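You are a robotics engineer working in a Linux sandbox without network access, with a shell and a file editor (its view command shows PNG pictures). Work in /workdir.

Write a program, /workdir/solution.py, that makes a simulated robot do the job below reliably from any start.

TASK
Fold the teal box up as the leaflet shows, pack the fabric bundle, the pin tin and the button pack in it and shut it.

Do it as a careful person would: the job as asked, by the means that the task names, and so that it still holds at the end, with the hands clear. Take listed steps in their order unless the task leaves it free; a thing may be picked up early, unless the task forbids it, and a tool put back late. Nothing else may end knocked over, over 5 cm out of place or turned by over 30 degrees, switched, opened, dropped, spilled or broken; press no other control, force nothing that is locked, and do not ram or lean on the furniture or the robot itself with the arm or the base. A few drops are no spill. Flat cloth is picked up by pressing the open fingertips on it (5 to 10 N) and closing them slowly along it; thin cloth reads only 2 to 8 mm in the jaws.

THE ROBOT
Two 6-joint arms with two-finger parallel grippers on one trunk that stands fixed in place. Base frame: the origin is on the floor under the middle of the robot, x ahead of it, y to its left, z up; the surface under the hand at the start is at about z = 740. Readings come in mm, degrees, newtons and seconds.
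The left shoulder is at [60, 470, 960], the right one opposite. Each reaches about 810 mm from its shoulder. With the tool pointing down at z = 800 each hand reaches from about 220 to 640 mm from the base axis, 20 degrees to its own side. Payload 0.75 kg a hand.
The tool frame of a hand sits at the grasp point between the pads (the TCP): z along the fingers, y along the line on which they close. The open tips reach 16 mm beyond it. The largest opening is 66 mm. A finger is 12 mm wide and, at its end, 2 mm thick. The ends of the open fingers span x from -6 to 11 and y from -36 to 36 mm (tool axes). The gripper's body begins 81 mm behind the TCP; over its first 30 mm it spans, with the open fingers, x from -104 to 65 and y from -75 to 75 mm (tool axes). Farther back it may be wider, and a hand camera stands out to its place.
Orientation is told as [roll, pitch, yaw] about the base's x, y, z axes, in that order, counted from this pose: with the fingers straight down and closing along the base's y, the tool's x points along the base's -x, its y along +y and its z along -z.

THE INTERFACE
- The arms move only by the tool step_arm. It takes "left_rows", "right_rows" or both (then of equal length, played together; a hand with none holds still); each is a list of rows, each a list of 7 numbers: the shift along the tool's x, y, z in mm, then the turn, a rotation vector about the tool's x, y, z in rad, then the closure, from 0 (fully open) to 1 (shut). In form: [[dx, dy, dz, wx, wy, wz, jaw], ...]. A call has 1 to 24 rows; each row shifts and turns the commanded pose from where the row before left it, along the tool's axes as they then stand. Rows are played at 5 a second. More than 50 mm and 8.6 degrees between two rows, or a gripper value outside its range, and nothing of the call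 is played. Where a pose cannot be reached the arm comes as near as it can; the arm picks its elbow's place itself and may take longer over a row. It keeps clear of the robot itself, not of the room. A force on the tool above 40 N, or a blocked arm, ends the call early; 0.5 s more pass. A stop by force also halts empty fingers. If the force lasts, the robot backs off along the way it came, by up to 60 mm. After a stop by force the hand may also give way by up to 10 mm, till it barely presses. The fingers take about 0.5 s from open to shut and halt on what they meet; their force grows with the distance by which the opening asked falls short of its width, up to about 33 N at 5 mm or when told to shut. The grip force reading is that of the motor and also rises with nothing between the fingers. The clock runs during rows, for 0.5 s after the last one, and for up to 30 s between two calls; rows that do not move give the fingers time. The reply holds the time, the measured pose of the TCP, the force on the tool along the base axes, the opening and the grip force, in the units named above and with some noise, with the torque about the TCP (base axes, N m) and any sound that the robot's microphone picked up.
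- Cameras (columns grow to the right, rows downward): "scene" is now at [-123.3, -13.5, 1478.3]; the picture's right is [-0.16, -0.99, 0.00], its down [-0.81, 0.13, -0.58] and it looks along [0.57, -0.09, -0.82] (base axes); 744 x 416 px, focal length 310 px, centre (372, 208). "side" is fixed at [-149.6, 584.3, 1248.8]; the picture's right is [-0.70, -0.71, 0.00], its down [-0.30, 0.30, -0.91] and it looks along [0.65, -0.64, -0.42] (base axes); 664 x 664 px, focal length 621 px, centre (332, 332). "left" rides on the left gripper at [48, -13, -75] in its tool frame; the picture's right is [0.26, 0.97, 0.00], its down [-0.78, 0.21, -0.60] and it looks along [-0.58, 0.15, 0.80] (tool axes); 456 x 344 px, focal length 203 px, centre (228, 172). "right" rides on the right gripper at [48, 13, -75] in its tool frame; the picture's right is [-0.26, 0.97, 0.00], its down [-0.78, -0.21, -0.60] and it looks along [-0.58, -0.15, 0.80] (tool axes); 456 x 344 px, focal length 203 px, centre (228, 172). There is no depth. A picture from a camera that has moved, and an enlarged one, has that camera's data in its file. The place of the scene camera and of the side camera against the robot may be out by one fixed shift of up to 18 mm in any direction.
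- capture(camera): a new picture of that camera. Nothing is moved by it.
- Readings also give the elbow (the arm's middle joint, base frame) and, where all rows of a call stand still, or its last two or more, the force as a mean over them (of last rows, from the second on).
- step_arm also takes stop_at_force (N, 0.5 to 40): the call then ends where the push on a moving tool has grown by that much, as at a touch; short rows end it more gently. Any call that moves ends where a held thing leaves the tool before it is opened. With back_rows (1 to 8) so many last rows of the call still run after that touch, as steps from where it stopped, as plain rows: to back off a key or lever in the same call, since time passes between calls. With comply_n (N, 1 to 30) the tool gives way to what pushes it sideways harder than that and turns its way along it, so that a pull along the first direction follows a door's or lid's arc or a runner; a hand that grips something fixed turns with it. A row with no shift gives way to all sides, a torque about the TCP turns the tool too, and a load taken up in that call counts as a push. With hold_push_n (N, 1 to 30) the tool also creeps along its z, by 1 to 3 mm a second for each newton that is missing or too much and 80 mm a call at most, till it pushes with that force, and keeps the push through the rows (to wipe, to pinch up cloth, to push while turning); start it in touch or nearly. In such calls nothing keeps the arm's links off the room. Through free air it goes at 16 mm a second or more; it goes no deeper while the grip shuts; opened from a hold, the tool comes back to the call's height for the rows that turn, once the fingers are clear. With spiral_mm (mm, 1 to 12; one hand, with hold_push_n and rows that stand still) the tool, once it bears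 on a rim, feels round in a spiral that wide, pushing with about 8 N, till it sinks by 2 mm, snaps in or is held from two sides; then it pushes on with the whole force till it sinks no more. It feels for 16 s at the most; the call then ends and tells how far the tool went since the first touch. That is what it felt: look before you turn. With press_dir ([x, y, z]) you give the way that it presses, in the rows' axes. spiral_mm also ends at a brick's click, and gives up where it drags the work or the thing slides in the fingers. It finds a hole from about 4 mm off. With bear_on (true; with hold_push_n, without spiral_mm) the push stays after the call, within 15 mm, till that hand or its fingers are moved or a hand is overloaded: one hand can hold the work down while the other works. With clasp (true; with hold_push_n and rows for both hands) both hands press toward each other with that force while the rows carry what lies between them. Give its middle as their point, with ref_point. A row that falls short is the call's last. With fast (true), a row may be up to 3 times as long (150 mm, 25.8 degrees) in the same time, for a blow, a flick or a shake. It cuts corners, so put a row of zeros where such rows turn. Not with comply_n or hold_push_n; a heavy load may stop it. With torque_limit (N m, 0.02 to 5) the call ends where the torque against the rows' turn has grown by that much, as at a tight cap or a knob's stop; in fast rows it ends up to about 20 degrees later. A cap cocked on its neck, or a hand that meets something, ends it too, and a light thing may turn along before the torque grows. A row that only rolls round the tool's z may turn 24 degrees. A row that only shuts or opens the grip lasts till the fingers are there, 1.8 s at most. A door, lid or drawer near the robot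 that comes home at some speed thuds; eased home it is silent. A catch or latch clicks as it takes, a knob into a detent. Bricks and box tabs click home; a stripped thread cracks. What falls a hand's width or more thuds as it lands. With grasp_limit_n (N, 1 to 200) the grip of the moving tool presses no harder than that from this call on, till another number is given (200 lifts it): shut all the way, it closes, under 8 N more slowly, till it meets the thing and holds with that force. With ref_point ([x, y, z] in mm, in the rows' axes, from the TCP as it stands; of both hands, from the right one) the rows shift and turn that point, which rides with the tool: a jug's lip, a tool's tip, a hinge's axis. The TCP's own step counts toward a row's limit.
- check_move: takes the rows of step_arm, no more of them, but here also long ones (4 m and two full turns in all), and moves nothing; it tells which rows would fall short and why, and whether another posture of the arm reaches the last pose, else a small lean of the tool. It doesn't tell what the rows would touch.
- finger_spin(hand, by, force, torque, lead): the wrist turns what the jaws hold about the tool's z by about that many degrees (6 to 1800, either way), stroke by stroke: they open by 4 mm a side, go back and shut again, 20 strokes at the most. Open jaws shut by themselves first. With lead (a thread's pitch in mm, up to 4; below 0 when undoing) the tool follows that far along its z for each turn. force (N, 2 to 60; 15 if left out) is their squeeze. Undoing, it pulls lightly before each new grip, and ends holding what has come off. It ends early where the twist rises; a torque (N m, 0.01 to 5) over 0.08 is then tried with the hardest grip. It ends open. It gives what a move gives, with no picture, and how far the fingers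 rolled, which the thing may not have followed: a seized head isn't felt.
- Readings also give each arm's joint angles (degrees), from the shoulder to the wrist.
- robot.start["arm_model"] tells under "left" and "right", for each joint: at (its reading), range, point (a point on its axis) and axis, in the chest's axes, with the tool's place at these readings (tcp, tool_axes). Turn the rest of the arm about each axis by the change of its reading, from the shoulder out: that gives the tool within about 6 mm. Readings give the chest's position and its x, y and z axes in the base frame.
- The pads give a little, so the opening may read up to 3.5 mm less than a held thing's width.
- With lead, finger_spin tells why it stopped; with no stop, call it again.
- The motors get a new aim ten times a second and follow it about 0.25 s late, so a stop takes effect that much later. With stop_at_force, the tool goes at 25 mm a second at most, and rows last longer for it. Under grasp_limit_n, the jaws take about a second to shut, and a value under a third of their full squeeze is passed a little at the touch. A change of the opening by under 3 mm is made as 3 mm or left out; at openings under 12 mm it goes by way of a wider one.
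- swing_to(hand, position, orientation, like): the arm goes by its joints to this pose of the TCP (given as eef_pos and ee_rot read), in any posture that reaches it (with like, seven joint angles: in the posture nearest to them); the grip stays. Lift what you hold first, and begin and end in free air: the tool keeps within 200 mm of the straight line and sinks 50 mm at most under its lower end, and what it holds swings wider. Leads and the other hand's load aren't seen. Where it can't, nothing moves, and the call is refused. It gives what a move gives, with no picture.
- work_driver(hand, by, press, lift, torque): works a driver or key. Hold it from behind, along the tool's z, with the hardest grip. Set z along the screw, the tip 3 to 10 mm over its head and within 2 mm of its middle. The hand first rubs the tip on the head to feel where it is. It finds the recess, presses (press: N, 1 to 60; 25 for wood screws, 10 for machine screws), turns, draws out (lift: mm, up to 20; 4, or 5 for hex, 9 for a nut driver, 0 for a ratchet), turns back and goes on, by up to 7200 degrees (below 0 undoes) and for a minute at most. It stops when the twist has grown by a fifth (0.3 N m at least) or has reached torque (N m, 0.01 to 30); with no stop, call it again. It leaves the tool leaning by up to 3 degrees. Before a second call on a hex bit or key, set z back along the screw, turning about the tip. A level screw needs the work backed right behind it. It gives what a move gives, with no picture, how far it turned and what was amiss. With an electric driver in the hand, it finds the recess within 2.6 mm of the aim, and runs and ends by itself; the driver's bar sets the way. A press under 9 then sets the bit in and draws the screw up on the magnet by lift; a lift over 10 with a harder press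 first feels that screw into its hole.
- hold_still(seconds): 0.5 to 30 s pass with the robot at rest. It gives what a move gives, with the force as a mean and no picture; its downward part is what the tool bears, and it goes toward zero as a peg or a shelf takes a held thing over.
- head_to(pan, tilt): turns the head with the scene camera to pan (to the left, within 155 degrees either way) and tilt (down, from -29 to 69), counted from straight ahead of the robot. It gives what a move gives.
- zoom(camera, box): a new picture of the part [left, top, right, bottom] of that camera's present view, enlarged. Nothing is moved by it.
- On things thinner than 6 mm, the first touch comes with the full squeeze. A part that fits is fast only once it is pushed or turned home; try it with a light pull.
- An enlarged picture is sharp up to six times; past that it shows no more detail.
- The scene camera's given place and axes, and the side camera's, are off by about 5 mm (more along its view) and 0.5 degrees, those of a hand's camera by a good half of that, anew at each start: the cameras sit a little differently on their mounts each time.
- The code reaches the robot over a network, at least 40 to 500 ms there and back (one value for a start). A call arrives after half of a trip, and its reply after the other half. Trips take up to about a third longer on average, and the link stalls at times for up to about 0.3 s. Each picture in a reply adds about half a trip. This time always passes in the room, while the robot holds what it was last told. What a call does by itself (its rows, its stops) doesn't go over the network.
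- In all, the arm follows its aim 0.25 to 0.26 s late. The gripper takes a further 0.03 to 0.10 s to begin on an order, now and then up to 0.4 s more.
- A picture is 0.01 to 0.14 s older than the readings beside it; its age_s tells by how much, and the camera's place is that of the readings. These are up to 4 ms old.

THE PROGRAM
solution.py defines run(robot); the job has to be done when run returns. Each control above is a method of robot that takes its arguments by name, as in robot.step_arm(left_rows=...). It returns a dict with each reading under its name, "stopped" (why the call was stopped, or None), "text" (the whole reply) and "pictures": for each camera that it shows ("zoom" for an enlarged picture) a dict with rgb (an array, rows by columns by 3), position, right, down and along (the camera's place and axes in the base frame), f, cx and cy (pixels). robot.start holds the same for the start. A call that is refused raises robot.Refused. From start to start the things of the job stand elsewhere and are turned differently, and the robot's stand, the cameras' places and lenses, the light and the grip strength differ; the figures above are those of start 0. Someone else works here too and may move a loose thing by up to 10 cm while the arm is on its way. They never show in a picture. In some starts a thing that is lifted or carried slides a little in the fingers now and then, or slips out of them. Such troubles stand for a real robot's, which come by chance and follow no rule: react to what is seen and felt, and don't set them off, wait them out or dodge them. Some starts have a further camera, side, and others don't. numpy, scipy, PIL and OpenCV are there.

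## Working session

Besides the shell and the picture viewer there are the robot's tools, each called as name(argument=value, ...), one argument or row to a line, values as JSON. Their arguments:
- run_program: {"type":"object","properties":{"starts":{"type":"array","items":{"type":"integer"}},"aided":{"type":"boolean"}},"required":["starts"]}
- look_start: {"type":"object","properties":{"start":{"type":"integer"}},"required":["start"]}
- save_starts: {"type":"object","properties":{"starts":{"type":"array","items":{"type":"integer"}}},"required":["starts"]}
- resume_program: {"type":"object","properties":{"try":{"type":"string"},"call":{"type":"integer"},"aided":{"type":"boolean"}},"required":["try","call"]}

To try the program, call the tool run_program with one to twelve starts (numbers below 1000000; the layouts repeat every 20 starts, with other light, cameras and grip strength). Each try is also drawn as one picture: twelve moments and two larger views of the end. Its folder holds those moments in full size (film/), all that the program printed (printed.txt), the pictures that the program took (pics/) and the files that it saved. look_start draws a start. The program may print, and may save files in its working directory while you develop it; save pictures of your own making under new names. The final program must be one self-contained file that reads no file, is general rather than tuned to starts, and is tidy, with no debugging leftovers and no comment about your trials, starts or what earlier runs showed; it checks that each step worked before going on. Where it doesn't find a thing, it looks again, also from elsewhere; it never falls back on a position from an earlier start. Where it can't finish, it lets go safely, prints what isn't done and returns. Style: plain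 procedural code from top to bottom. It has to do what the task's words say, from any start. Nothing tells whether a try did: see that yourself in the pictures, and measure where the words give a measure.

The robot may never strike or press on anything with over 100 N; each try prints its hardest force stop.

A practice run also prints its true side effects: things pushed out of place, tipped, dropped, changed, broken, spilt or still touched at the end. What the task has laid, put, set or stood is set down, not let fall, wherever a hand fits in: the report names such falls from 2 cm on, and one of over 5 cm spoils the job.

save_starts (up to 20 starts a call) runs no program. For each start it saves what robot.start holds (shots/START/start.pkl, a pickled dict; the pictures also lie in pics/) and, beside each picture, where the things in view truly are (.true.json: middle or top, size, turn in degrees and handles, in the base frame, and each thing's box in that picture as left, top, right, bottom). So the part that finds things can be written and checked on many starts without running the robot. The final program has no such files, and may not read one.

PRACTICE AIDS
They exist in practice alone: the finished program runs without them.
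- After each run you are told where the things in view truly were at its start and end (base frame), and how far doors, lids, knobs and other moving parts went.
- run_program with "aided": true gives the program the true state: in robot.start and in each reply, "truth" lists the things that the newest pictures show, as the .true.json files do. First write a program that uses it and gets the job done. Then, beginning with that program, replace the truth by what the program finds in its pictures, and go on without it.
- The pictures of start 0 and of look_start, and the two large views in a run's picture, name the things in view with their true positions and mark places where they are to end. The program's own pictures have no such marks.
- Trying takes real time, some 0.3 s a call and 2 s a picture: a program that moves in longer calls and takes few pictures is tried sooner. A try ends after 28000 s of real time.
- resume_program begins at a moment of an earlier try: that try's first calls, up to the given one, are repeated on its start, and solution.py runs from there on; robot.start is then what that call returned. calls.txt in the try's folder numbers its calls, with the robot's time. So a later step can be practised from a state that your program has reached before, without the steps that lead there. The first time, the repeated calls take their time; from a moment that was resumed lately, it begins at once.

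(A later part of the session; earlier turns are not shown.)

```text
truly, at the end (base frame, mm): teal box middle [401.0, 38.0, 741.0], turned -176.0 degrees; fabric bundle middle [405.0, 6.0, 752.0], turned 4.0 degrees; teal box inside top [401.0, 36.0, 743.0], turned -176.0 degrees; pin tin middle [425.0, 67.0, 752.0], turned -12.0 degrees; button pack middle [363.0, 65.0, 752.0], turned 4.0 degrees; folded yellow t-shirt middle [368.0, -653.0, 771.0], turned -89.0 degrees; folded yellow t-shirt middle [366.0, -650.0, 750.0], turned -91.0 degrees; teal box wall top middle [395.0, 121.0, 793.0], turned to 86.7 degrees (shut 90.0, open 0.0); teal box front wall middle [395.0, 124.0, 767.0], turned to 89.4 degrees (shut 90.0, open 0.0); teal box inner wall middle [395.0, 117.0, 768.0], turned to 92.5 degrees (shut 90.0, open 0.0); teal box right front ear middle [343.0, 117.0, 767.0], turned to 89.6 degrees (shut 90.0, open 0.0); teal box lid flap middle [396.0, 113.0, 770.0], turned to 86.8 degrees (shut 90.0, open 0.0); teal box left front ear middle [447.0, 125.0, 767.0], turned to 89.6 degrees (shut 90.0, open 0.0); thread cone middle [645.0, 615.0, 771.0], turned -90.0 degrees; teal box lid middle [401.0, 31.0, 792.0], turned to 92.9 degrees (shut 90.0, open 0.0); teal box right side middle [319.0, 32.0, 767.0], turned to 89.5 degrees (shut 90.0, open 0.0)
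truly, parts that move: teal box right side turns from 90 (shut) to 0 (open) degrees: -0 at the start, -0 to 142.7 on the way, 89.5 at the end; teal box back wall turns from 90 (shut) to 0 (open) degrees: -0 at the start, -2.1 to 90.5 on the way, 87.6 at the end; teal box front wall turns from 90 (shut) to 0 (open) degrees: -0 at the start, -0 to 90.7 on the way, 89.4 at the end; teal box right back ear turns from 90 (shut) to 0 (open) degrees: 0 at the start, -18.2 to 140.7 on the way, 89.4 at the end; teal box right front ear turns from 90 (shut) to 0 (open) degrees: -0 at the start, -18.2 to 146 on the way, 89.6 at the end; teal box left side turns from 90 (shut) to 0 (open) degrees: -0 at the start, -0 to 136.1 on the way, 89 at the end; teal box wall top turns from 90 (shut) to 0 (open) degrees: -0 at the start, -0.1 to 96.4 on the way, 86.7 at the end; teal box inner wall turns from 90 (shut) to 0 (open) degrees: -0 at the start, -0 to 109.3 on the way, 92.5 at the end
Done: find the flat box.
Done: fold up the sides.
Done: fold in the ears.
Done: fold and latch the front wall.
Done: fold the back wall, the wings and the flap.
Done: pack the three things.
Done: shut the lid.

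start 94: the program ran to its end; ended at 1259 s after 587 calls; force stops 0; side effects: none; picture: runs/081_start94/film.png
truly, at the start (base frame, mm): teal box middle [391.0, -64.0, 741.0], turned -154.0 degrees; fabric bundle middle [299.0, 333.0, 749.0], turned 40.0 degrees; teal box inside top [392.0, -65.0, 743.0], turned -154.0 degrees; pin tin middle [445.0, 225.0, 749.0], turned 39.0 degrees; button pack middle [551.0, 262.0, 749.0], turned -17.0 degrees; teal box front wall middle [342.0, 37.0, 741.0], turned to -0.0 degrees (shut 90.0, open 0.0); teal box right side middle [294.0, -111.0, 741.0], turned to -0.0 degrees (shut 90.0, open 0.0); teal box wall top middle [329.0, 63.0, 741.0], turned to -0.0 degrees (shut 90.0, open 0.0); teal box right front ear middle [245.0, -9.0, 741.0], turned to -0.0 degrees (shut 90.0, open 0.0); teal box inner wall middle [317.0, 89.0, 741.0], turned to -0.0 degrees (shut 90.0, open 0.0); teal box left side middle [487.0, -17.0, 741.0], turned to -0.0 degrees (shut 90.0, open 0.0); teal box left front ear middle [438.0, 84.0, 741.0], turned to -0.0 degrees (shut 90.0, open 0.0); teal box back wall middle [440.0, -165.0, 741.0], turned to -0.0 degrees (shut 90.0, open 0.0); teal box right back ear middle [343.0, -211.0, 741.0], turned to 0.0 degrees (shut 90.0, open 0.0); teal box left back ear middle [536.0, -118.0, 741.0], turned to 0.0 degrees (shut 90.0, open 0.0); teal box lid middle [487.0, -261.0, 741.0], turned to 0.0 degrees (shut 90.0, open 0.0)
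truly, at the end (base frame, mm): teal box middle [398.0, 32.0, 741.0], turned -176.0 degrees; fabric bundle middle [399.0, -1.0, 752.0], turned 4.0 degrees; teal box inside top [398.0, 30.0, 743.0], turned -176.0 degrees; pin tin middle [423.0, 61.0, 752.0], turned -5.0 degrees; button pack middle [362.0, 57.0, 752.0], turned 4.0 degrees; folded yellow t-shirt middle [368.0, -653.0, 771.0], turned -89.0 degrees; folded yellow t-shirt middle [366.0, -650.0, 750.0], turned -91.0 degrees; teal box wall top middle [392.0, 115.0, 793.0], turned to 79.2 degrees (shut 90.0, open 0.0); teal box front wall middle [392.0, 118.0, 767.0], turned to 89.5 degrees (shut 90.0, open 0.0); teal box inner wall middle [392.0, 111.0, 769.0], turned to 99.8 degrees (shut 90.0, open 0.0); teal box right front ear middle [340.0, 111.0, 767.0], turned to 89.6 degrees (shut 90.0, open 0.0); teal box left front ear middle [444.0, 119.0, 767.0], turned to 89.6 degrees (shut 90.0, open 0.0); teal box lid flap middle [393.0, 107.0, 771.0], turned to 87.2 degrees (shut 90.0, open 0.0); thread cone middle [645.0, 615.0, 771.0], turned -90.0 degrees; teal box lid middle [399.0, 25.0, 792.0], turned to 92.5 degrees (shut 90.0, open 0.0); teal box right lid wing middle [323.0, 23.0, 773.0], turned to 93.7 degrees (shut 90.0, open 0.0)
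truly, parts that move: teal box front wall turns from 90 (shut) to 0 (open) degrees: -0 at the start, -0 to 90.5 on the way, 89.5 at the end; teal box right side turns from 90 (shut) to 0 (open) degrees: -0 at the start, -0 to 143.9 on the way, 88.7 at the end; teal box wall top turns from 90 (shut) to 0 (open) degrees: -0 at the start, -0.1 to 96.1 on the way, 79.2 at the end; teal box right front ear turns from 90 (shut) to 0 (open) degrees: -0 at the start, -21.6 to 148.2 on the way, 89.6 at the end; teal box inner wall turns from 90 (shut) to 0 (open) degrees: -0 at the start, -0 to 109.3 on the way, 99.8 at the end; teal box left side turns from 90 (shut) to 0 (open) degrees: -0 at the start, -0 to 133.9 on the way, 88.7 at the end; teal box left front ear turns from 90 (shut) to 0 (open) degrees: -0 at the start, -0.4 to 144.4 on the way, 89.6 at the end; teal box back wall turns from 90 (shut) to 0 (open) degrees: -0 at the start, -2 to 90.5 on the way, 87.5 at the end
Done: find the flat box.
Done: fold up the sides.
Done: fold in the ears.
Done: fold and latch the front wall.
Done: fold the back wall, the wings and the flap.
Done: pack the three things.
Done: shut the lid.

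start 95: the program ran to its end; ended at 1044 s after 561 calls; force stops 0; side effects: none; picture: runs/081_start95/film.png
truly, at the start (base frame, mm): teal box middle [367.0, -84.0, 741.0], turned -141.0 degrees; fabric bundle middle [269.0, 271.0, 749.0], turned 10.0 degrees; teal box inside top [368.0, -86.0, 743.0], turned -141.0 degrees; pin tin middle [457.0, 249.0, 749.0], turned -9.0 degrees; button pack middle [550.0, 303.0, 749.0], turned 57.0 degrees; teal box front wall middle [297.0, 3.0, 741.0], turned to -0.0 degrees (shut 90.0, open 0.0); teal box wall top middle [279.0, 25.0, 741.0], turned to -0.0 degrees (shut 90.0, open 0.0); teal box right front ear middle [213.0, -64.0, 741.0], turned to -0.0 degrees (shut 90.0, open 0.0); teal box inner wall middle [261.0, 48.0, 741.0], turned to -0.0 degrees (shut 90.0, open 0.0); teal box right side middle [284.0, -152.0, 741.0], turned to -0.0 degrees (shut 90.0, open 0.0); teal box left front ear middle [380.0, 70.0, 741.0], turned to -0.0 degrees (shut 90.0, open 0.0); teal box left side middle [451.0, -17.0, 741.0], turned to -0.0 degrees (shut 90.0, open 0.0); teal box back wall middle [438.0, -172.0, 741.0], turned to -0.0 degrees (shut 90.0, open 0.0); teal box right back ear middle [354.0, -239.0, 741.0], turned to 0.0 degrees (shut 90.0, open 0.0); thread cone middle [645.0, 615.0, 771.0], turned -90.0 degrees; yellow t-shirt middle [765.0, 239.0, 768.0], its own corners (two of the hem, then the upper outer ends) [[702.0, 257.0, 742.0], [731.0, 170.0, 742.0], [761.0, 143.0, 741.0], [721.0, 321.0, 741.0]], the middle of its top edge [865.0, 218.0, 742.0], 20% lying open
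truly, at the end (base frame, mm): teal box middle [399.0, 43.0, 741.0], turned -178.0 degrees; fabric bundle middle [400.0, 10.0, 752.0], turned 2.0 degrees; teal box inside top [399.0, 41.0, 743.0], turned -178.0 degrees; pin tin middle [424.0, 68.0, 752.0], turned -76.0 degrees; button pack middle [363.0, 70.0, 752.0], turned 3.0 degrees; folded yellow t-shirt middle [368.0, -653.0, 771.0], turned -89.0 degrees; folded yellow t-shirt middle [366.0, -650.0, 750.0], turned -91.0 degrees; teal box wall top middle [396.0, 126.0, 793.0], turned to 85.0 degrees (shut 90.0, open 0.0); teal box front wall middle [396.0, 129.0, 767.0], turned to 89.5 degrees (shut 90.0, open 0.0); teal box right front ear middle [344.0, 124.0, 767.0], turned to 89.6 degrees (shut 90.0, open 0.0); teal box inner wall middle [396.0, 122.0, 768.0], turned to 94.2 degrees (shut 90.0, open 0.0); teal box lid flap middle [396.0, 118.0, 772.0], turned to 87.5 degrees (shut 90.0, open 0.0); teal box left front ear middle [448.0, 128.0, 767.0], turned to 89.6 degrees (shut 90.0, open 0.0); teal box lid middle [400.0, 35.0, 793.0], turned to 92.2 degrees (shut 90.0, open 0.0); thread cone middle [645.0, 615.0, 771.0], turned -90.0 degrees; teal box right lid wing middle [323.0, 36.0, 773.0], turned to 91.3 degrees (shut 90.0, open 0.0)
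truly, parts that move: teal box front wall turns from 90 (shut) to 0 (open) degrees: -0 at the start, -0.1 to 90.7 on the way, 89.5 at the end; teal box wall top turns from 90 (shut) to 0 (open) degrees: -0 at the start, -0.1 to 96.3 on the way, 85 at the end; teal box right front ear turns from 90 (shut) to 0 (open) degrees: -0 at the start, -14.9 to 145.4 on the way, 89.6 at the end; teal box inner wall turns from 90 (shut) to 0 (open) degrees: -0 at the start, -0 to 109.8 on the way, 94.2 at the end; teal box right side turns from 90 (shut) to 0 (open) degrees: -0 at the start, -0 to 141.7 on the way, 88.9 at the end; teal box left front ear turns from 90 (shut) to 0 (open) degrees: -0 at the start, -1.7 to 144.1 on the way, 89.6 at the end; teal box left side turns from 90 (shut) to 0 (open) degrees: -0 at the start, -0 to 135.2 on the way, 88.9 at the end; teal box back wall turns from 90 (shut) to 0 (open) degrees: -0 at the start, -2 to 90.5 on the way, 87.5 at the end
Done: find the flat box.
Done: fold up the sides.
Done: fold in the ears.
Done: fold and latch the front wall.
Done: fold the back wall, the wings and the flap.
Done: pack the three things.
Done: shut the lid.

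start 96: the program ran to its end; ended at 1119 s after 610 calls; force stops 0; side effects: none; picture: runs/081_start96/film.png
truly, at the start (base frame, mm): teal box middle [452.0, -23.0, 741.0], turned -169.0 degrees; fabric bundle middle [384.0, 347.0, 749.0], turned -28.0 degrees; teal box inside top [453.0, -25.0, 743.0], turned -169.0 degrees; pin tin middle [494.0, 360.0, 749.0], turned 163.0 degrees; button pack middle [549.0, 270.0, 749.0], turned -158.0 degrees; teal box inner wall middle [421.0, 144.0, 741.0], turned to -0.0 degrees (shut 90.0, open 0.0); teal box right side middle [347.0, -43.0, 741.0], turned to -0.0 degrees (shut 90.0, open 0.0); teal box right front ear middle [326.0, 68.0, 741.0], turned to -0.0 degrees (shut 90.0, open 0.0); teal box wall top middle [426.0, 116.0, 741.0], turned to -0.0 degrees (shut 90.0, open 0.0); teal box front wall middle [431.0, 87.0, 741.0], turned to -0.0 degrees (shut 90.0, open 0.0); teal box right back ear middle [368.0, -153.0, 741.0], turned to 0.0 degrees (shut 90.0, open 0.0); teal box left front ear middle [536.0, 108.0, 741.0], turned to -0.0 degrees (shut 90.0, open 0.0); teal box back wall middle [473.0, -133.0, 741.0], turned to -0.0 degrees (shut 90.0, open 0.0); teal box left side middle [557.0, -3.0, 741.0], turned to -0.0 degrees (shut 90.0, open 0.0); teal box right lid wing middle [399.0, -260.0, 741.0], turned to 0.0 degrees (shut 90.0, open 0.0)
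truly, at the end (base frame, mm): teal box middle [399.0, 30.0, 741.0], turned -180.0 degrees; fabric bundle middle [400.0, -2.0, 752.0], turned 0.0 degrees; teal box inside top [399.0, 28.0, 743.0], turned -180.0 degrees; pin tin middle [422.0, 54.0, 752.0], turned 99.0 degrees; button pack middle [365.0, 58.0, 752.0], turned 180.0 degrees; folded yellow t-shirt middle [468.0, -653.0, 771.0], turned -89.0 degrees; folded yellow t-shirt middle [466.0, -650.0, 750.0], turned -91.0 degrees; teal box wall top middle [399.0, 113.0, 793.0], turned to 87.1 degrees (shut 90.0, open 0.0); teal box front wall middle [399.0, 117.0, 767.0], turned to 89.4 degrees (shut 90.0, open 0.0); teal box right front ear middle [346.0, 113.0, 767.0], turned to 89.6 degrees (shut 90.0, open 0.0); teal box inner wall middle [399.0, 109.0, 768.0], turned to 92.1 degrees (shut 90.0, open 0.0); teal box lid flap middle [399.0, 106.0, 765.0], turned to 87.0 degrees (shut 90.0, open 0.0); teal box left front ear middle [451.0, 113.0, 767.0], turned to 89.6 degrees (shut 90.0, open 0.0); teal box lid middle [399.0, 24.0, 789.0], turned to 93.0 degrees (shut 90.0, open 0.0); teal box right side middle [317.0, 30.0, 767.0], turned to 89.5 degrees (shut 90.0, open 0.0); teal box right lid wing middle [321.0, 26.0, 770.0], turned to 88.0 degrees (shut 90.0, open 0.0)
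truly, parts that move: teal box inner wall turns from 90 (shut) to 0 (open) degrees: -0 at the start, -0 to 107.3 on the way, 92.1 at the end; teal box right side turns from 90 (shut) to 0 (open) degrees: -0 at the start, -0 to 142.1 on the way, 89.5 at the end; teal box right front ear turns from 90 (shut) to 0 (open) degrees: -0 at the start, -16.7 to 146.2 on the way, 89.6 at the end; teal box wall top turns from 90 (shut) to 0 (open) degrees: -0 at the start, -0.1 to 96.2 on the way, 87.1 at the end; teal box front wall turns from 90 (shut) to 0 (open) degrees: -0 at the start, -0 to 90.6 on the way, 89.4 at the end; teal box right back ear turns from 90 (shut) to 0 (open) degrees: 0 at the start, -16.7 to 145 on the way, 90 at the end; teal box left front ear turns from 90 (shut) to 0 (open) degrees: -0 at the start, -0.7 to 143.6 on the way, 89.6 at the end; teal box back wall turns from 90 (shut) to 0 (open) degrees: -0 at the start, -2.1 to 90.5 on the way, 89.1 at the end
Done: find the flat box.
Done: fold up the sides.
Done: fold in the ears.
Done: fold and latch the front wall.
Done: fold the back wall, the wings and the flap.
Done: pack the three things.
Done: shut the lid.

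start 97: the program ran to its end; ended at 1099 s after 569 calls; force stops 0; side effects: none; picture: runs/081_start97/film.png
truly, at the start (base frame, mm): teal box middle [386.0, -42.0, 741.0], turned -145.0 degrees; fabric bundle middle [346.0, 365.0, 749.0], turned -100.0 degrees; teal box inside top [387.0, -43.0, 743.0], turned -145.0 degrees; pin tin middle [524.0, 375.0, 749.0], turned 152.0 degrees; button pack middle [502.0, 291.0, 749.0], turned -73.0 degrees; teal box right side middle [298.0, -103.0, 741.0], turned to 0.0 degrees (shut 90.0, open 0.0); teal box right front ear middle [234.0, -10.0, 741.0], turned to -0.0 degrees (shut 90.0, open 0.0); teal box left front ear middle [410.0, 112.0, 741.0], turned to -0.0 degrees (shut 90.0, open 0.0); teal box front wall middle [322.0, 51.0, 741.0], turned to -0.0 degrees (shut 90.0, open 0.0); teal box wall top middle [306.0, 74.0, 741.0], turned to -0.0 degrees (shut 90.0, open 0.0); teal box inner wall middle [290.0, 98.0, 741.0], turned to -0.0 degrees (shut 90.0, open 0.0); teal box right back ear middle [362.0, -194.0, 741.0], turned to 0.0 degrees (shut 90.0, open 0.0); teal box back wall middle [450.0, -134.0, 741.0], turned to -0.0 degrees (shut 90.0, open 0.0); teal box left side middle [474.0, 19.0, 741.0], turned to -0.0 degrees (shut 90.0, open 0.0); teal box left back ear middle [538.0, -73.0, 741.0], turned to 0.0 degrees (shut 90.0, open 0.0); teal box right lid wing middle [433.0, -280.0, 741.0], turned to 0.0 degrees (shut 90.0, open 0.0)
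truly, at the end (base frame, mm): teal box middle [400.0, 34.0, 741.0], turned -177.0 degrees; fabric bundle middle [402.0, 3.0, 752.0], turned 3.0 degrees; teal box inside top [400.0, 33.0, 743.0], turned -177.0 degrees; pin tin middle [423.0, 64.0, 752.0], turned 64.0 degrees; button pack middle [360.0, 62.0, 752.0], turned 4.0 degrees; folded yellow t-shirt middle [418.0, -603.0, 771.0], turned -89.0 degrees; folded yellow t-shirt middle [416.0, -600.0, 750.0], turned -91.0 degrees; teal box wall top middle [395.0, 118.0, 793.0], turned to 79.8 degrees (shut 90.0, open 0.0); teal box front wall middle [395.0, 121.0, 767.0], turned to 89.5 degrees (shut 90.0, open 0.0); teal box inner wall middle [395.0, 114.0, 769.0], turned to 99.2 degrees (shut 90.0, open 0.0); teal box right front ear middle [343.0, 114.0, 767.0], turned to 89.6 degrees (shut 90.0, open 0.0); teal box left front ear middle [448.0, 121.0, 767.0], turned to 89.6 degrees (shut 90.0, open 0.0); teal box lid flap middle [396.0, 109.0, 769.0], turned to 86.5 degrees (shut 90.0, open 0.0); teal box lid middle [401.0, 27.0, 791.0], turned to 93.3 degrees (shut 90.0, open 0.0); teal box right side middle [319.0, 29.0, 767.0], turned to 89.6 degrees (shut 90.0, open 0.0); teal box right lid wing middle [325.0, 26.0, 771.0], turned to 93.9 degrees (shut 90.0, open 0.0)
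truly, parts that move: teal box right side turns from 90 (shut) to 0 (open) degrees: 0 at the start, 0 to 143.2 on the way, 89.6 at the end; teal box right front ear turns from 90 (shut) to 0 (open) degrees: -0 at the start, -19.5 to 148 on the way, 89.6 at the end; teal box left front ear turns from 90 (shut) to 0 (open) degrees: -0 at the start, -2.7 to 142.3 on the way, 89.6 at the end; teal box front wall turns from 90 (shut) to 0 (open) degrees: -0 at the start, -0 to 90.6 on the way, 89.5 at the end; teal box wall top turns from 90 (shut) to 0 (open) degrees: -0 at the start, -0 to 93 on the way, 79.8 at the end; teal box inner wall turns from 90 (shut) to 0 (open) degrees: -0 at the start, -0 to 108.8 on the way, 99.2 at the end; teal box right back ear turns from 90 (shut) to 0 (open) degrees: 0 at the start, -19.5 to 141.8 on the way, 89.4 at the end; teal box back wall turns from 90 (shut) to 0 (open) degrees: -0 at the start, -2.1 to 90.5 on the way, 87.6 at the end
Done: find the flat box.
Done: fold up the sides.
Done: fold in the ears.
Done: fold and latch the front wall.
Done: fold the back wall, the wings and the flap.
Done: pack the three things.
Done: shut the lid.

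start 98: the program ran to its end; ended at 1223 s after 566 calls; force stops 0; side effects: none; picture: runs/081_start98/film.png
truly, at the start (base frame, mm): teal box middle [409.0, -43.0, 741.0], turned -152.0 degrees; fabric bundle middle [307.0, 315.0, 749.0], turned 22.0 degrees; teal box inside top [410.0, -44.0, 743.0], turned -152.0 degrees; pin tin middle [412.0, 303.0, 749.0], turned 44.0 degrees; button pack middle [636.0, 315.0, 749.0], turned -13.0 degrees; teal box right front ear middle [262.0, 6.0, 741.0], turned to -0.0 degrees (shut 90.0, open 0.0); teal box right side middle [314.0, -93.0, 741.0], turned to -0.0 degrees (shut 90.0, open 0.0); teal box front wall middle [356.0, 56.0, 741.0], turned to -0.0 degrees (shut 90.0, open 0.0); teal box wall top middle [343.0, 82.0, 741.0], turned to -0.0 degrees (shut 90.0, open 0.0); teal box inner wall middle [330.0, 107.0, 741.0], turned to -0.0 degrees (shut 90.0, open 0.0); teal box right back ear middle [367.0, -192.0, 741.0], turned to 0.0 degrees (shut 90.0, open 0.0); teal box left front ear middle [451.0, 107.0, 741.0], turned to -0.0 degrees (shut 90.0, open 0.0); teal box back wall middle [462.0, -142.0, 741.0], turned to -0.0 degrees (shut 90.0, open 0.0); teal box left side middle [504.0, 7.0, 741.0], turned to -0.0 degrees (shut 90.0, open 0.0); teal box left back ear middle [556.0, -92.0, 741.0], turned to 0.0 degrees (shut 90.0, open 0.0); thread cone middle [695.0, 615.0, 771.0], turned -90.0 degrees
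truly, at the end (base frame, mm): teal box middle [401.0, 44.0, 741.0], turned -175.0 degrees; fabric bundle middle [402.0, 12.0, 752.0], turned 6.0 degrees; teal box inside top [402.0, 42.0, 743.0], turned -175.0 degrees; pin tin middle [424.0, 73.0, 752.0], turned -24.0 degrees; button pack middle [361.0, 68.0, 752.0], turned 5.0 degrees; folded yellow t-shirt middle [418.0, -653.0, 771.0], turned -89.0 degrees; folded yellow t-shirt middle [416.0, -650.0, 750.0], turned -91.0 degrees; teal box wall top middle [394.0, 127.0, 793.0], turned to 81.2 degrees (shut 90.0, open 0.0); teal box front wall middle [394.0, 130.0, 767.0], turned to 89.5 degrees (shut 90.0, open 0.0); teal box inner wall middle [394.0, 123.0, 768.0], turned to 97.9 degrees (shut 90.0, open 0.0); teal box right front ear middle [342.0, 122.0, 767.0], turned to 89.6 degrees (shut 90.0, open 0.0); teal box left front ear middle [446.0, 132.0, 767.0], turned to 89.6 degrees (shut 90.0, open 0.0); teal box lid flap middle [395.0, 120.0, 765.0], turned to 88.1 degrees (shut 90.0, open 0.0); teal box lid middle [402.0, 39.0, 789.0], turned to 92.2 degrees (shut 90.0, open 0.0); teal box right lid wing middle [325.0, 35.0, 769.0], turned to 91.4 degrees (shut 90.0, open 0.0); teal box right side middle [320.0, 37.0, 767.0], turned to 89.5 degrees (shut 90.0, open 0.0)
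truly, parts that move: teal box right front ear turns from 90 (shut) to 0 (open) degrees: -0 at the start, -21.5 to 149.2 on the way, 89.6 at the end; teal box right side turns from 90 (shut) to 0 (open) degrees: -0 at the start, -0 to 143.9 on the way, 89.5 at the end; teal box front wall turns from 90 (shut) to 0 (open) degrees: -0 at the start, -0 to 90.7 on the way, 89.5 at the end; teal box wall top turns from 90 (shut) to 0 (open) degrees: -0 at the start, -0.1 to 95.7 on the way, 81.2 at the end; teal box inner wall turns from 90 (shut) to 0 (open) degrees: -0 at the start, -0 to 104 on the way, 97.9 at the end; teal box right back ear turns from 90 (shut) to 0 (open) degrees: 0 at the start, -21.5 to 144.2 on the way, 89.7 at the end; teal box left front ear turns from 90 (shut) to 0 (open) degrees: -0 at the start, -0.6 to 143.1 on the way, 89.6 at the end; teal box back wall turns from 90 (shut) to 0 (open) degrees: -0 at the start, -2 to 90.5 on the way, 90.1 at the end
Done: find the flat box.
Done: fold up the sides.
Done: fold in the ears.
Done: fold and latch the front wall.
Done: fold the back wall, the wings and the flap.
Done: pack the three things.
Done: shut the lid.

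start 99: the program ran to its end; ended at 1164 s after 519 calls; force stops 0; side effects: none; picture: runs/081_start99/film.png
truly, at the start (base frame, mm): teal box middle [471.0, -49.0, 741.0], turned -168.0 degrees; fabric bundle middle [379.0, 243.0, 749.0], turned 108.0 degrees; teal box inside top [471.0, -50.0, 743.0], turned -168.0 degrees; pin tin middle [542.0, 271.0, 749.0], turned -101.0 degrees; button pack middle [432.0, 360.0, 749.0], turned -66.0 degrees; teal box right front ear middle [343.0, 39.0, 741.0], turned to -0.0 degrees (shut 90.0, open 0.0); teal box right side middle [366.0, -71.0, 741.0], turned to -0.0 degrees (shut 90.0, open 0.0); teal box front wall middle [448.0, 61.0, 741.0], turned to -0.0 degrees (shut 90.0, open 0.0); teal box wall top middle [442.0, 89.0, 741.0], turned to -0.0 degrees (shut 90.0, open 0.0); teal box inner wall middle [436.0, 117.0, 741.0], turned to -0.0 degrees (shut 90.0, open 0.0); teal box right back ear middle [389.0, -180.0, 741.0], turned to 0.0 degrees (shut 90.0, open 0.0); teal box back wall middle [494.0, -159.0, 741.0], turned to -0.0 degrees (shut 90.0, open 0.0); teal box left front ear middle [552.0, 84.0, 741.0], turned to -0.0 degrees (shut 90.0, open 0.0); teal box left side middle [576.0, -27.0, 741.0], turned to -0.0 degrees (shut 90.0, open 0.0); thread cone middle [695.0, 615.0, 771.0], turned -90.0 degrees; teal box right lid wing middle [422.0, -286.0, 741.0], turned to 0.0 degrees (shut 90.0, open 0.0)
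truly, at the end (base frame, mm): teal box middle [402.0, 37.0, 741.0], turned -177.0 degrees; fabric bundle middle [404.0, 5.0, 752.0], turned -176.0 degrees; teal box inside top [402.0, 35.0, 743.0], turned -177.0 degrees; pin tin middle [426.0, 64.0, 752.0], turned -159.0 degrees; button pack middle [369.0, 64.0, 752.0], turned 3.0 degrees; folded yellow t-shirt middle [418.0, -653.0, 771.0], turned -89.0 degrees; folded yellow t-shirt middle [416.0, -650.0, 750.0], turned -91.0 degrees; teal box wall top middle [397.0, 120.0, 793.0], turned to 79.3 degrees (shut 90.0, open 0.0); teal box front wall middle [397.0, 123.0, 767.0], turned to 89.5 degrees (shut 90.0, open 0.0); teal box right front ear middle [345.0, 117.0, 767.0], turned to 89.6 degrees (shut 90.0, open 0.0); teal box inner wall middle [397.0, 116.0, 769.0], turned to 99.7 degrees (shut 90.0, open 0.0); teal box lid flap middle [398.0, 112.0, 772.0], turned to 87.5 degrees (shut 90.0, open 0.0); teal box left front ear middle [450.0, 123.0, 767.0], turned to 89.6 degrees (shut 90.0, open 0.0); teal box lid middle [402.0, 29.0, 793.0], turned to 92.2 degrees (shut 90.0, open 0.0); teal box right lid wing middle [326.0, 29.0, 773.0], turned to 93.1 degrees (shut 90.0, open 0.0); teal box right side middle [320.0, 32.0, 767.0], turned to 89.5 degrees (shut 90.0, open 0.0)
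truly, parts that move: teal box right front ear turns from 90 (shut) to 0 (open) degrees: -0 at the start, -14.3 to 141.9 on the way, 89.6 at the end; teal box right side turns from 90 (shut) to 0 (open) degrees: -0 at the start, -0 to 141.5 on the way, 89.5 at the end; teal box front wall turns from 90 (shut) to 0 (open) degrees: -0 at the start, -0 to 90.6 on the way, 89.5 at the end; teal box wall top turns from 90 (shut) to 0 (open) degrees: -0 at the start, -0 to 93.6 on the way, 79.3 at the end; teal box inner wall turns from 90 (shut) to 0 (open) degrees: -0 at the start, -0 to 107.5 on the way, 99.7 at the end; teal box right back ear turns from 90 (shut) to 0 (open) degrees: 0 at the start, -14.3 to 141.9 on the way, 89.4 at the end; teal box back wall turns from 90 (shut) to 0 (open) degrees: -0 at the start, -2.2 to 90.5 on the way, 87.5 at the end; teal box left front ear turns from 90 (shut) to 0 (open) degrees: -0 at the start, -3.1 to 140.2 on the way, 89.6 at the end
Done: find the flat box.
Done: fold up the sides.
Done: fold in the ears.
Done: fold and latch the front wall.
Done: fold the back wall, the wings and the flap.
Done: pack the three things.
Done: shut the lid.
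```

```bash
cd /workdir && cmp solution.py bak/final081.py && ls runs | tail -15 && for s in 91 129 121; do echo == $s; ls runs/081_start$s; cat runs/081_start$s/printed.txt | tail -30; ls runs/081_start$s/pics | grep png | wc -l; done
```

```text
080_start87
080_start88
080_start89
081_start121
081_start129
081_start90
081_start91
081_start92
081_start93
081_start94
081_start95
081_start96
081_start97
081_start98
081_start99
== 91
calls.txt
film
film.png
pics
printed.txt
solution.py
Done: find the flat box.
Done: fold up the sides.
Done: fold in the ears.
Done: fold and latch the front wall.
Done: fold the back wall, the wings and the flap.
Done: pack the three things.
Done: shut the lid.
133
== 129
calls.txt
film
film.png
pics
printed.txt
solution.py
Done: find the flat box.
Done: fold up the sides.
Done: fold in the ears.
Done: fold and latch the front wall.
Done: fold the back wall, the wings and the flap.
A step failed and is taken up again: the left hand can't reach [462. 266. 773.]
Done: pack the three things.
Done: shut the lid.
158
== 121
calls.txt
film
film.png
pics
printed.txt
solution.py
Done: find the flat box.
Done: fold up the sides.
Done: fold in the ears.
Done: fold and latch the front wall.
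Done: fold the back wall, the wings and the flap.
A step failed and is taken up again: the button pack is no longer under the fingers
A step failed and is taken up again: the button pack is no longer under the fingers
Done: pack the three things.
Done: shut the lid.
161
```

```bash
cd /workdir && ls runs/081_start91/pics | grep png | tail -60 | tr '\n' ' '; echo; wc -l dev/pack.py
```

```text
382_zoom.png 399_zoom.png 400_zoom.png 416_zoom.png 417_zoom.png 420_zoom.png 421_zoom.png 422_zoom.png 423_scene.png 424_zoom.png 425_zoom.png 426_scene.png 427_zoom.png 428_scene.png 429_zoom.png 431_scene.png 432_zoom.png 433_zoom.png 435_zoom.png 436_zoom.png 437_left.png 444_left.png 454_zoom.png 455_zoom.png 467_scene.png 468_zoom.png 469_zoom.png 471_scene.png 472_zoom.png 476_zoom.png 477_zoom.png 478_left.png 485_left.png 498_zoom.png 499_zoom.png 512_scene.png 513_zoom.png 515_scene.png 516_zoom.png 519_zoom.png 520_zoom.png 521_left.png 526_left.png 538_zoom.png 539_zoom.png 551_scene.png 552_zoom.png 554_scene.png 555_zoom.png 556_zoom.png 558_scene.png 559_zoom.png 561_scene.png 562_zoom.png 563_zoom.png 564_zoom.png 565_zoom.png 593_zoom.png 594_zoom.png 595_zoom.png 
320 dev/pack.py
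```

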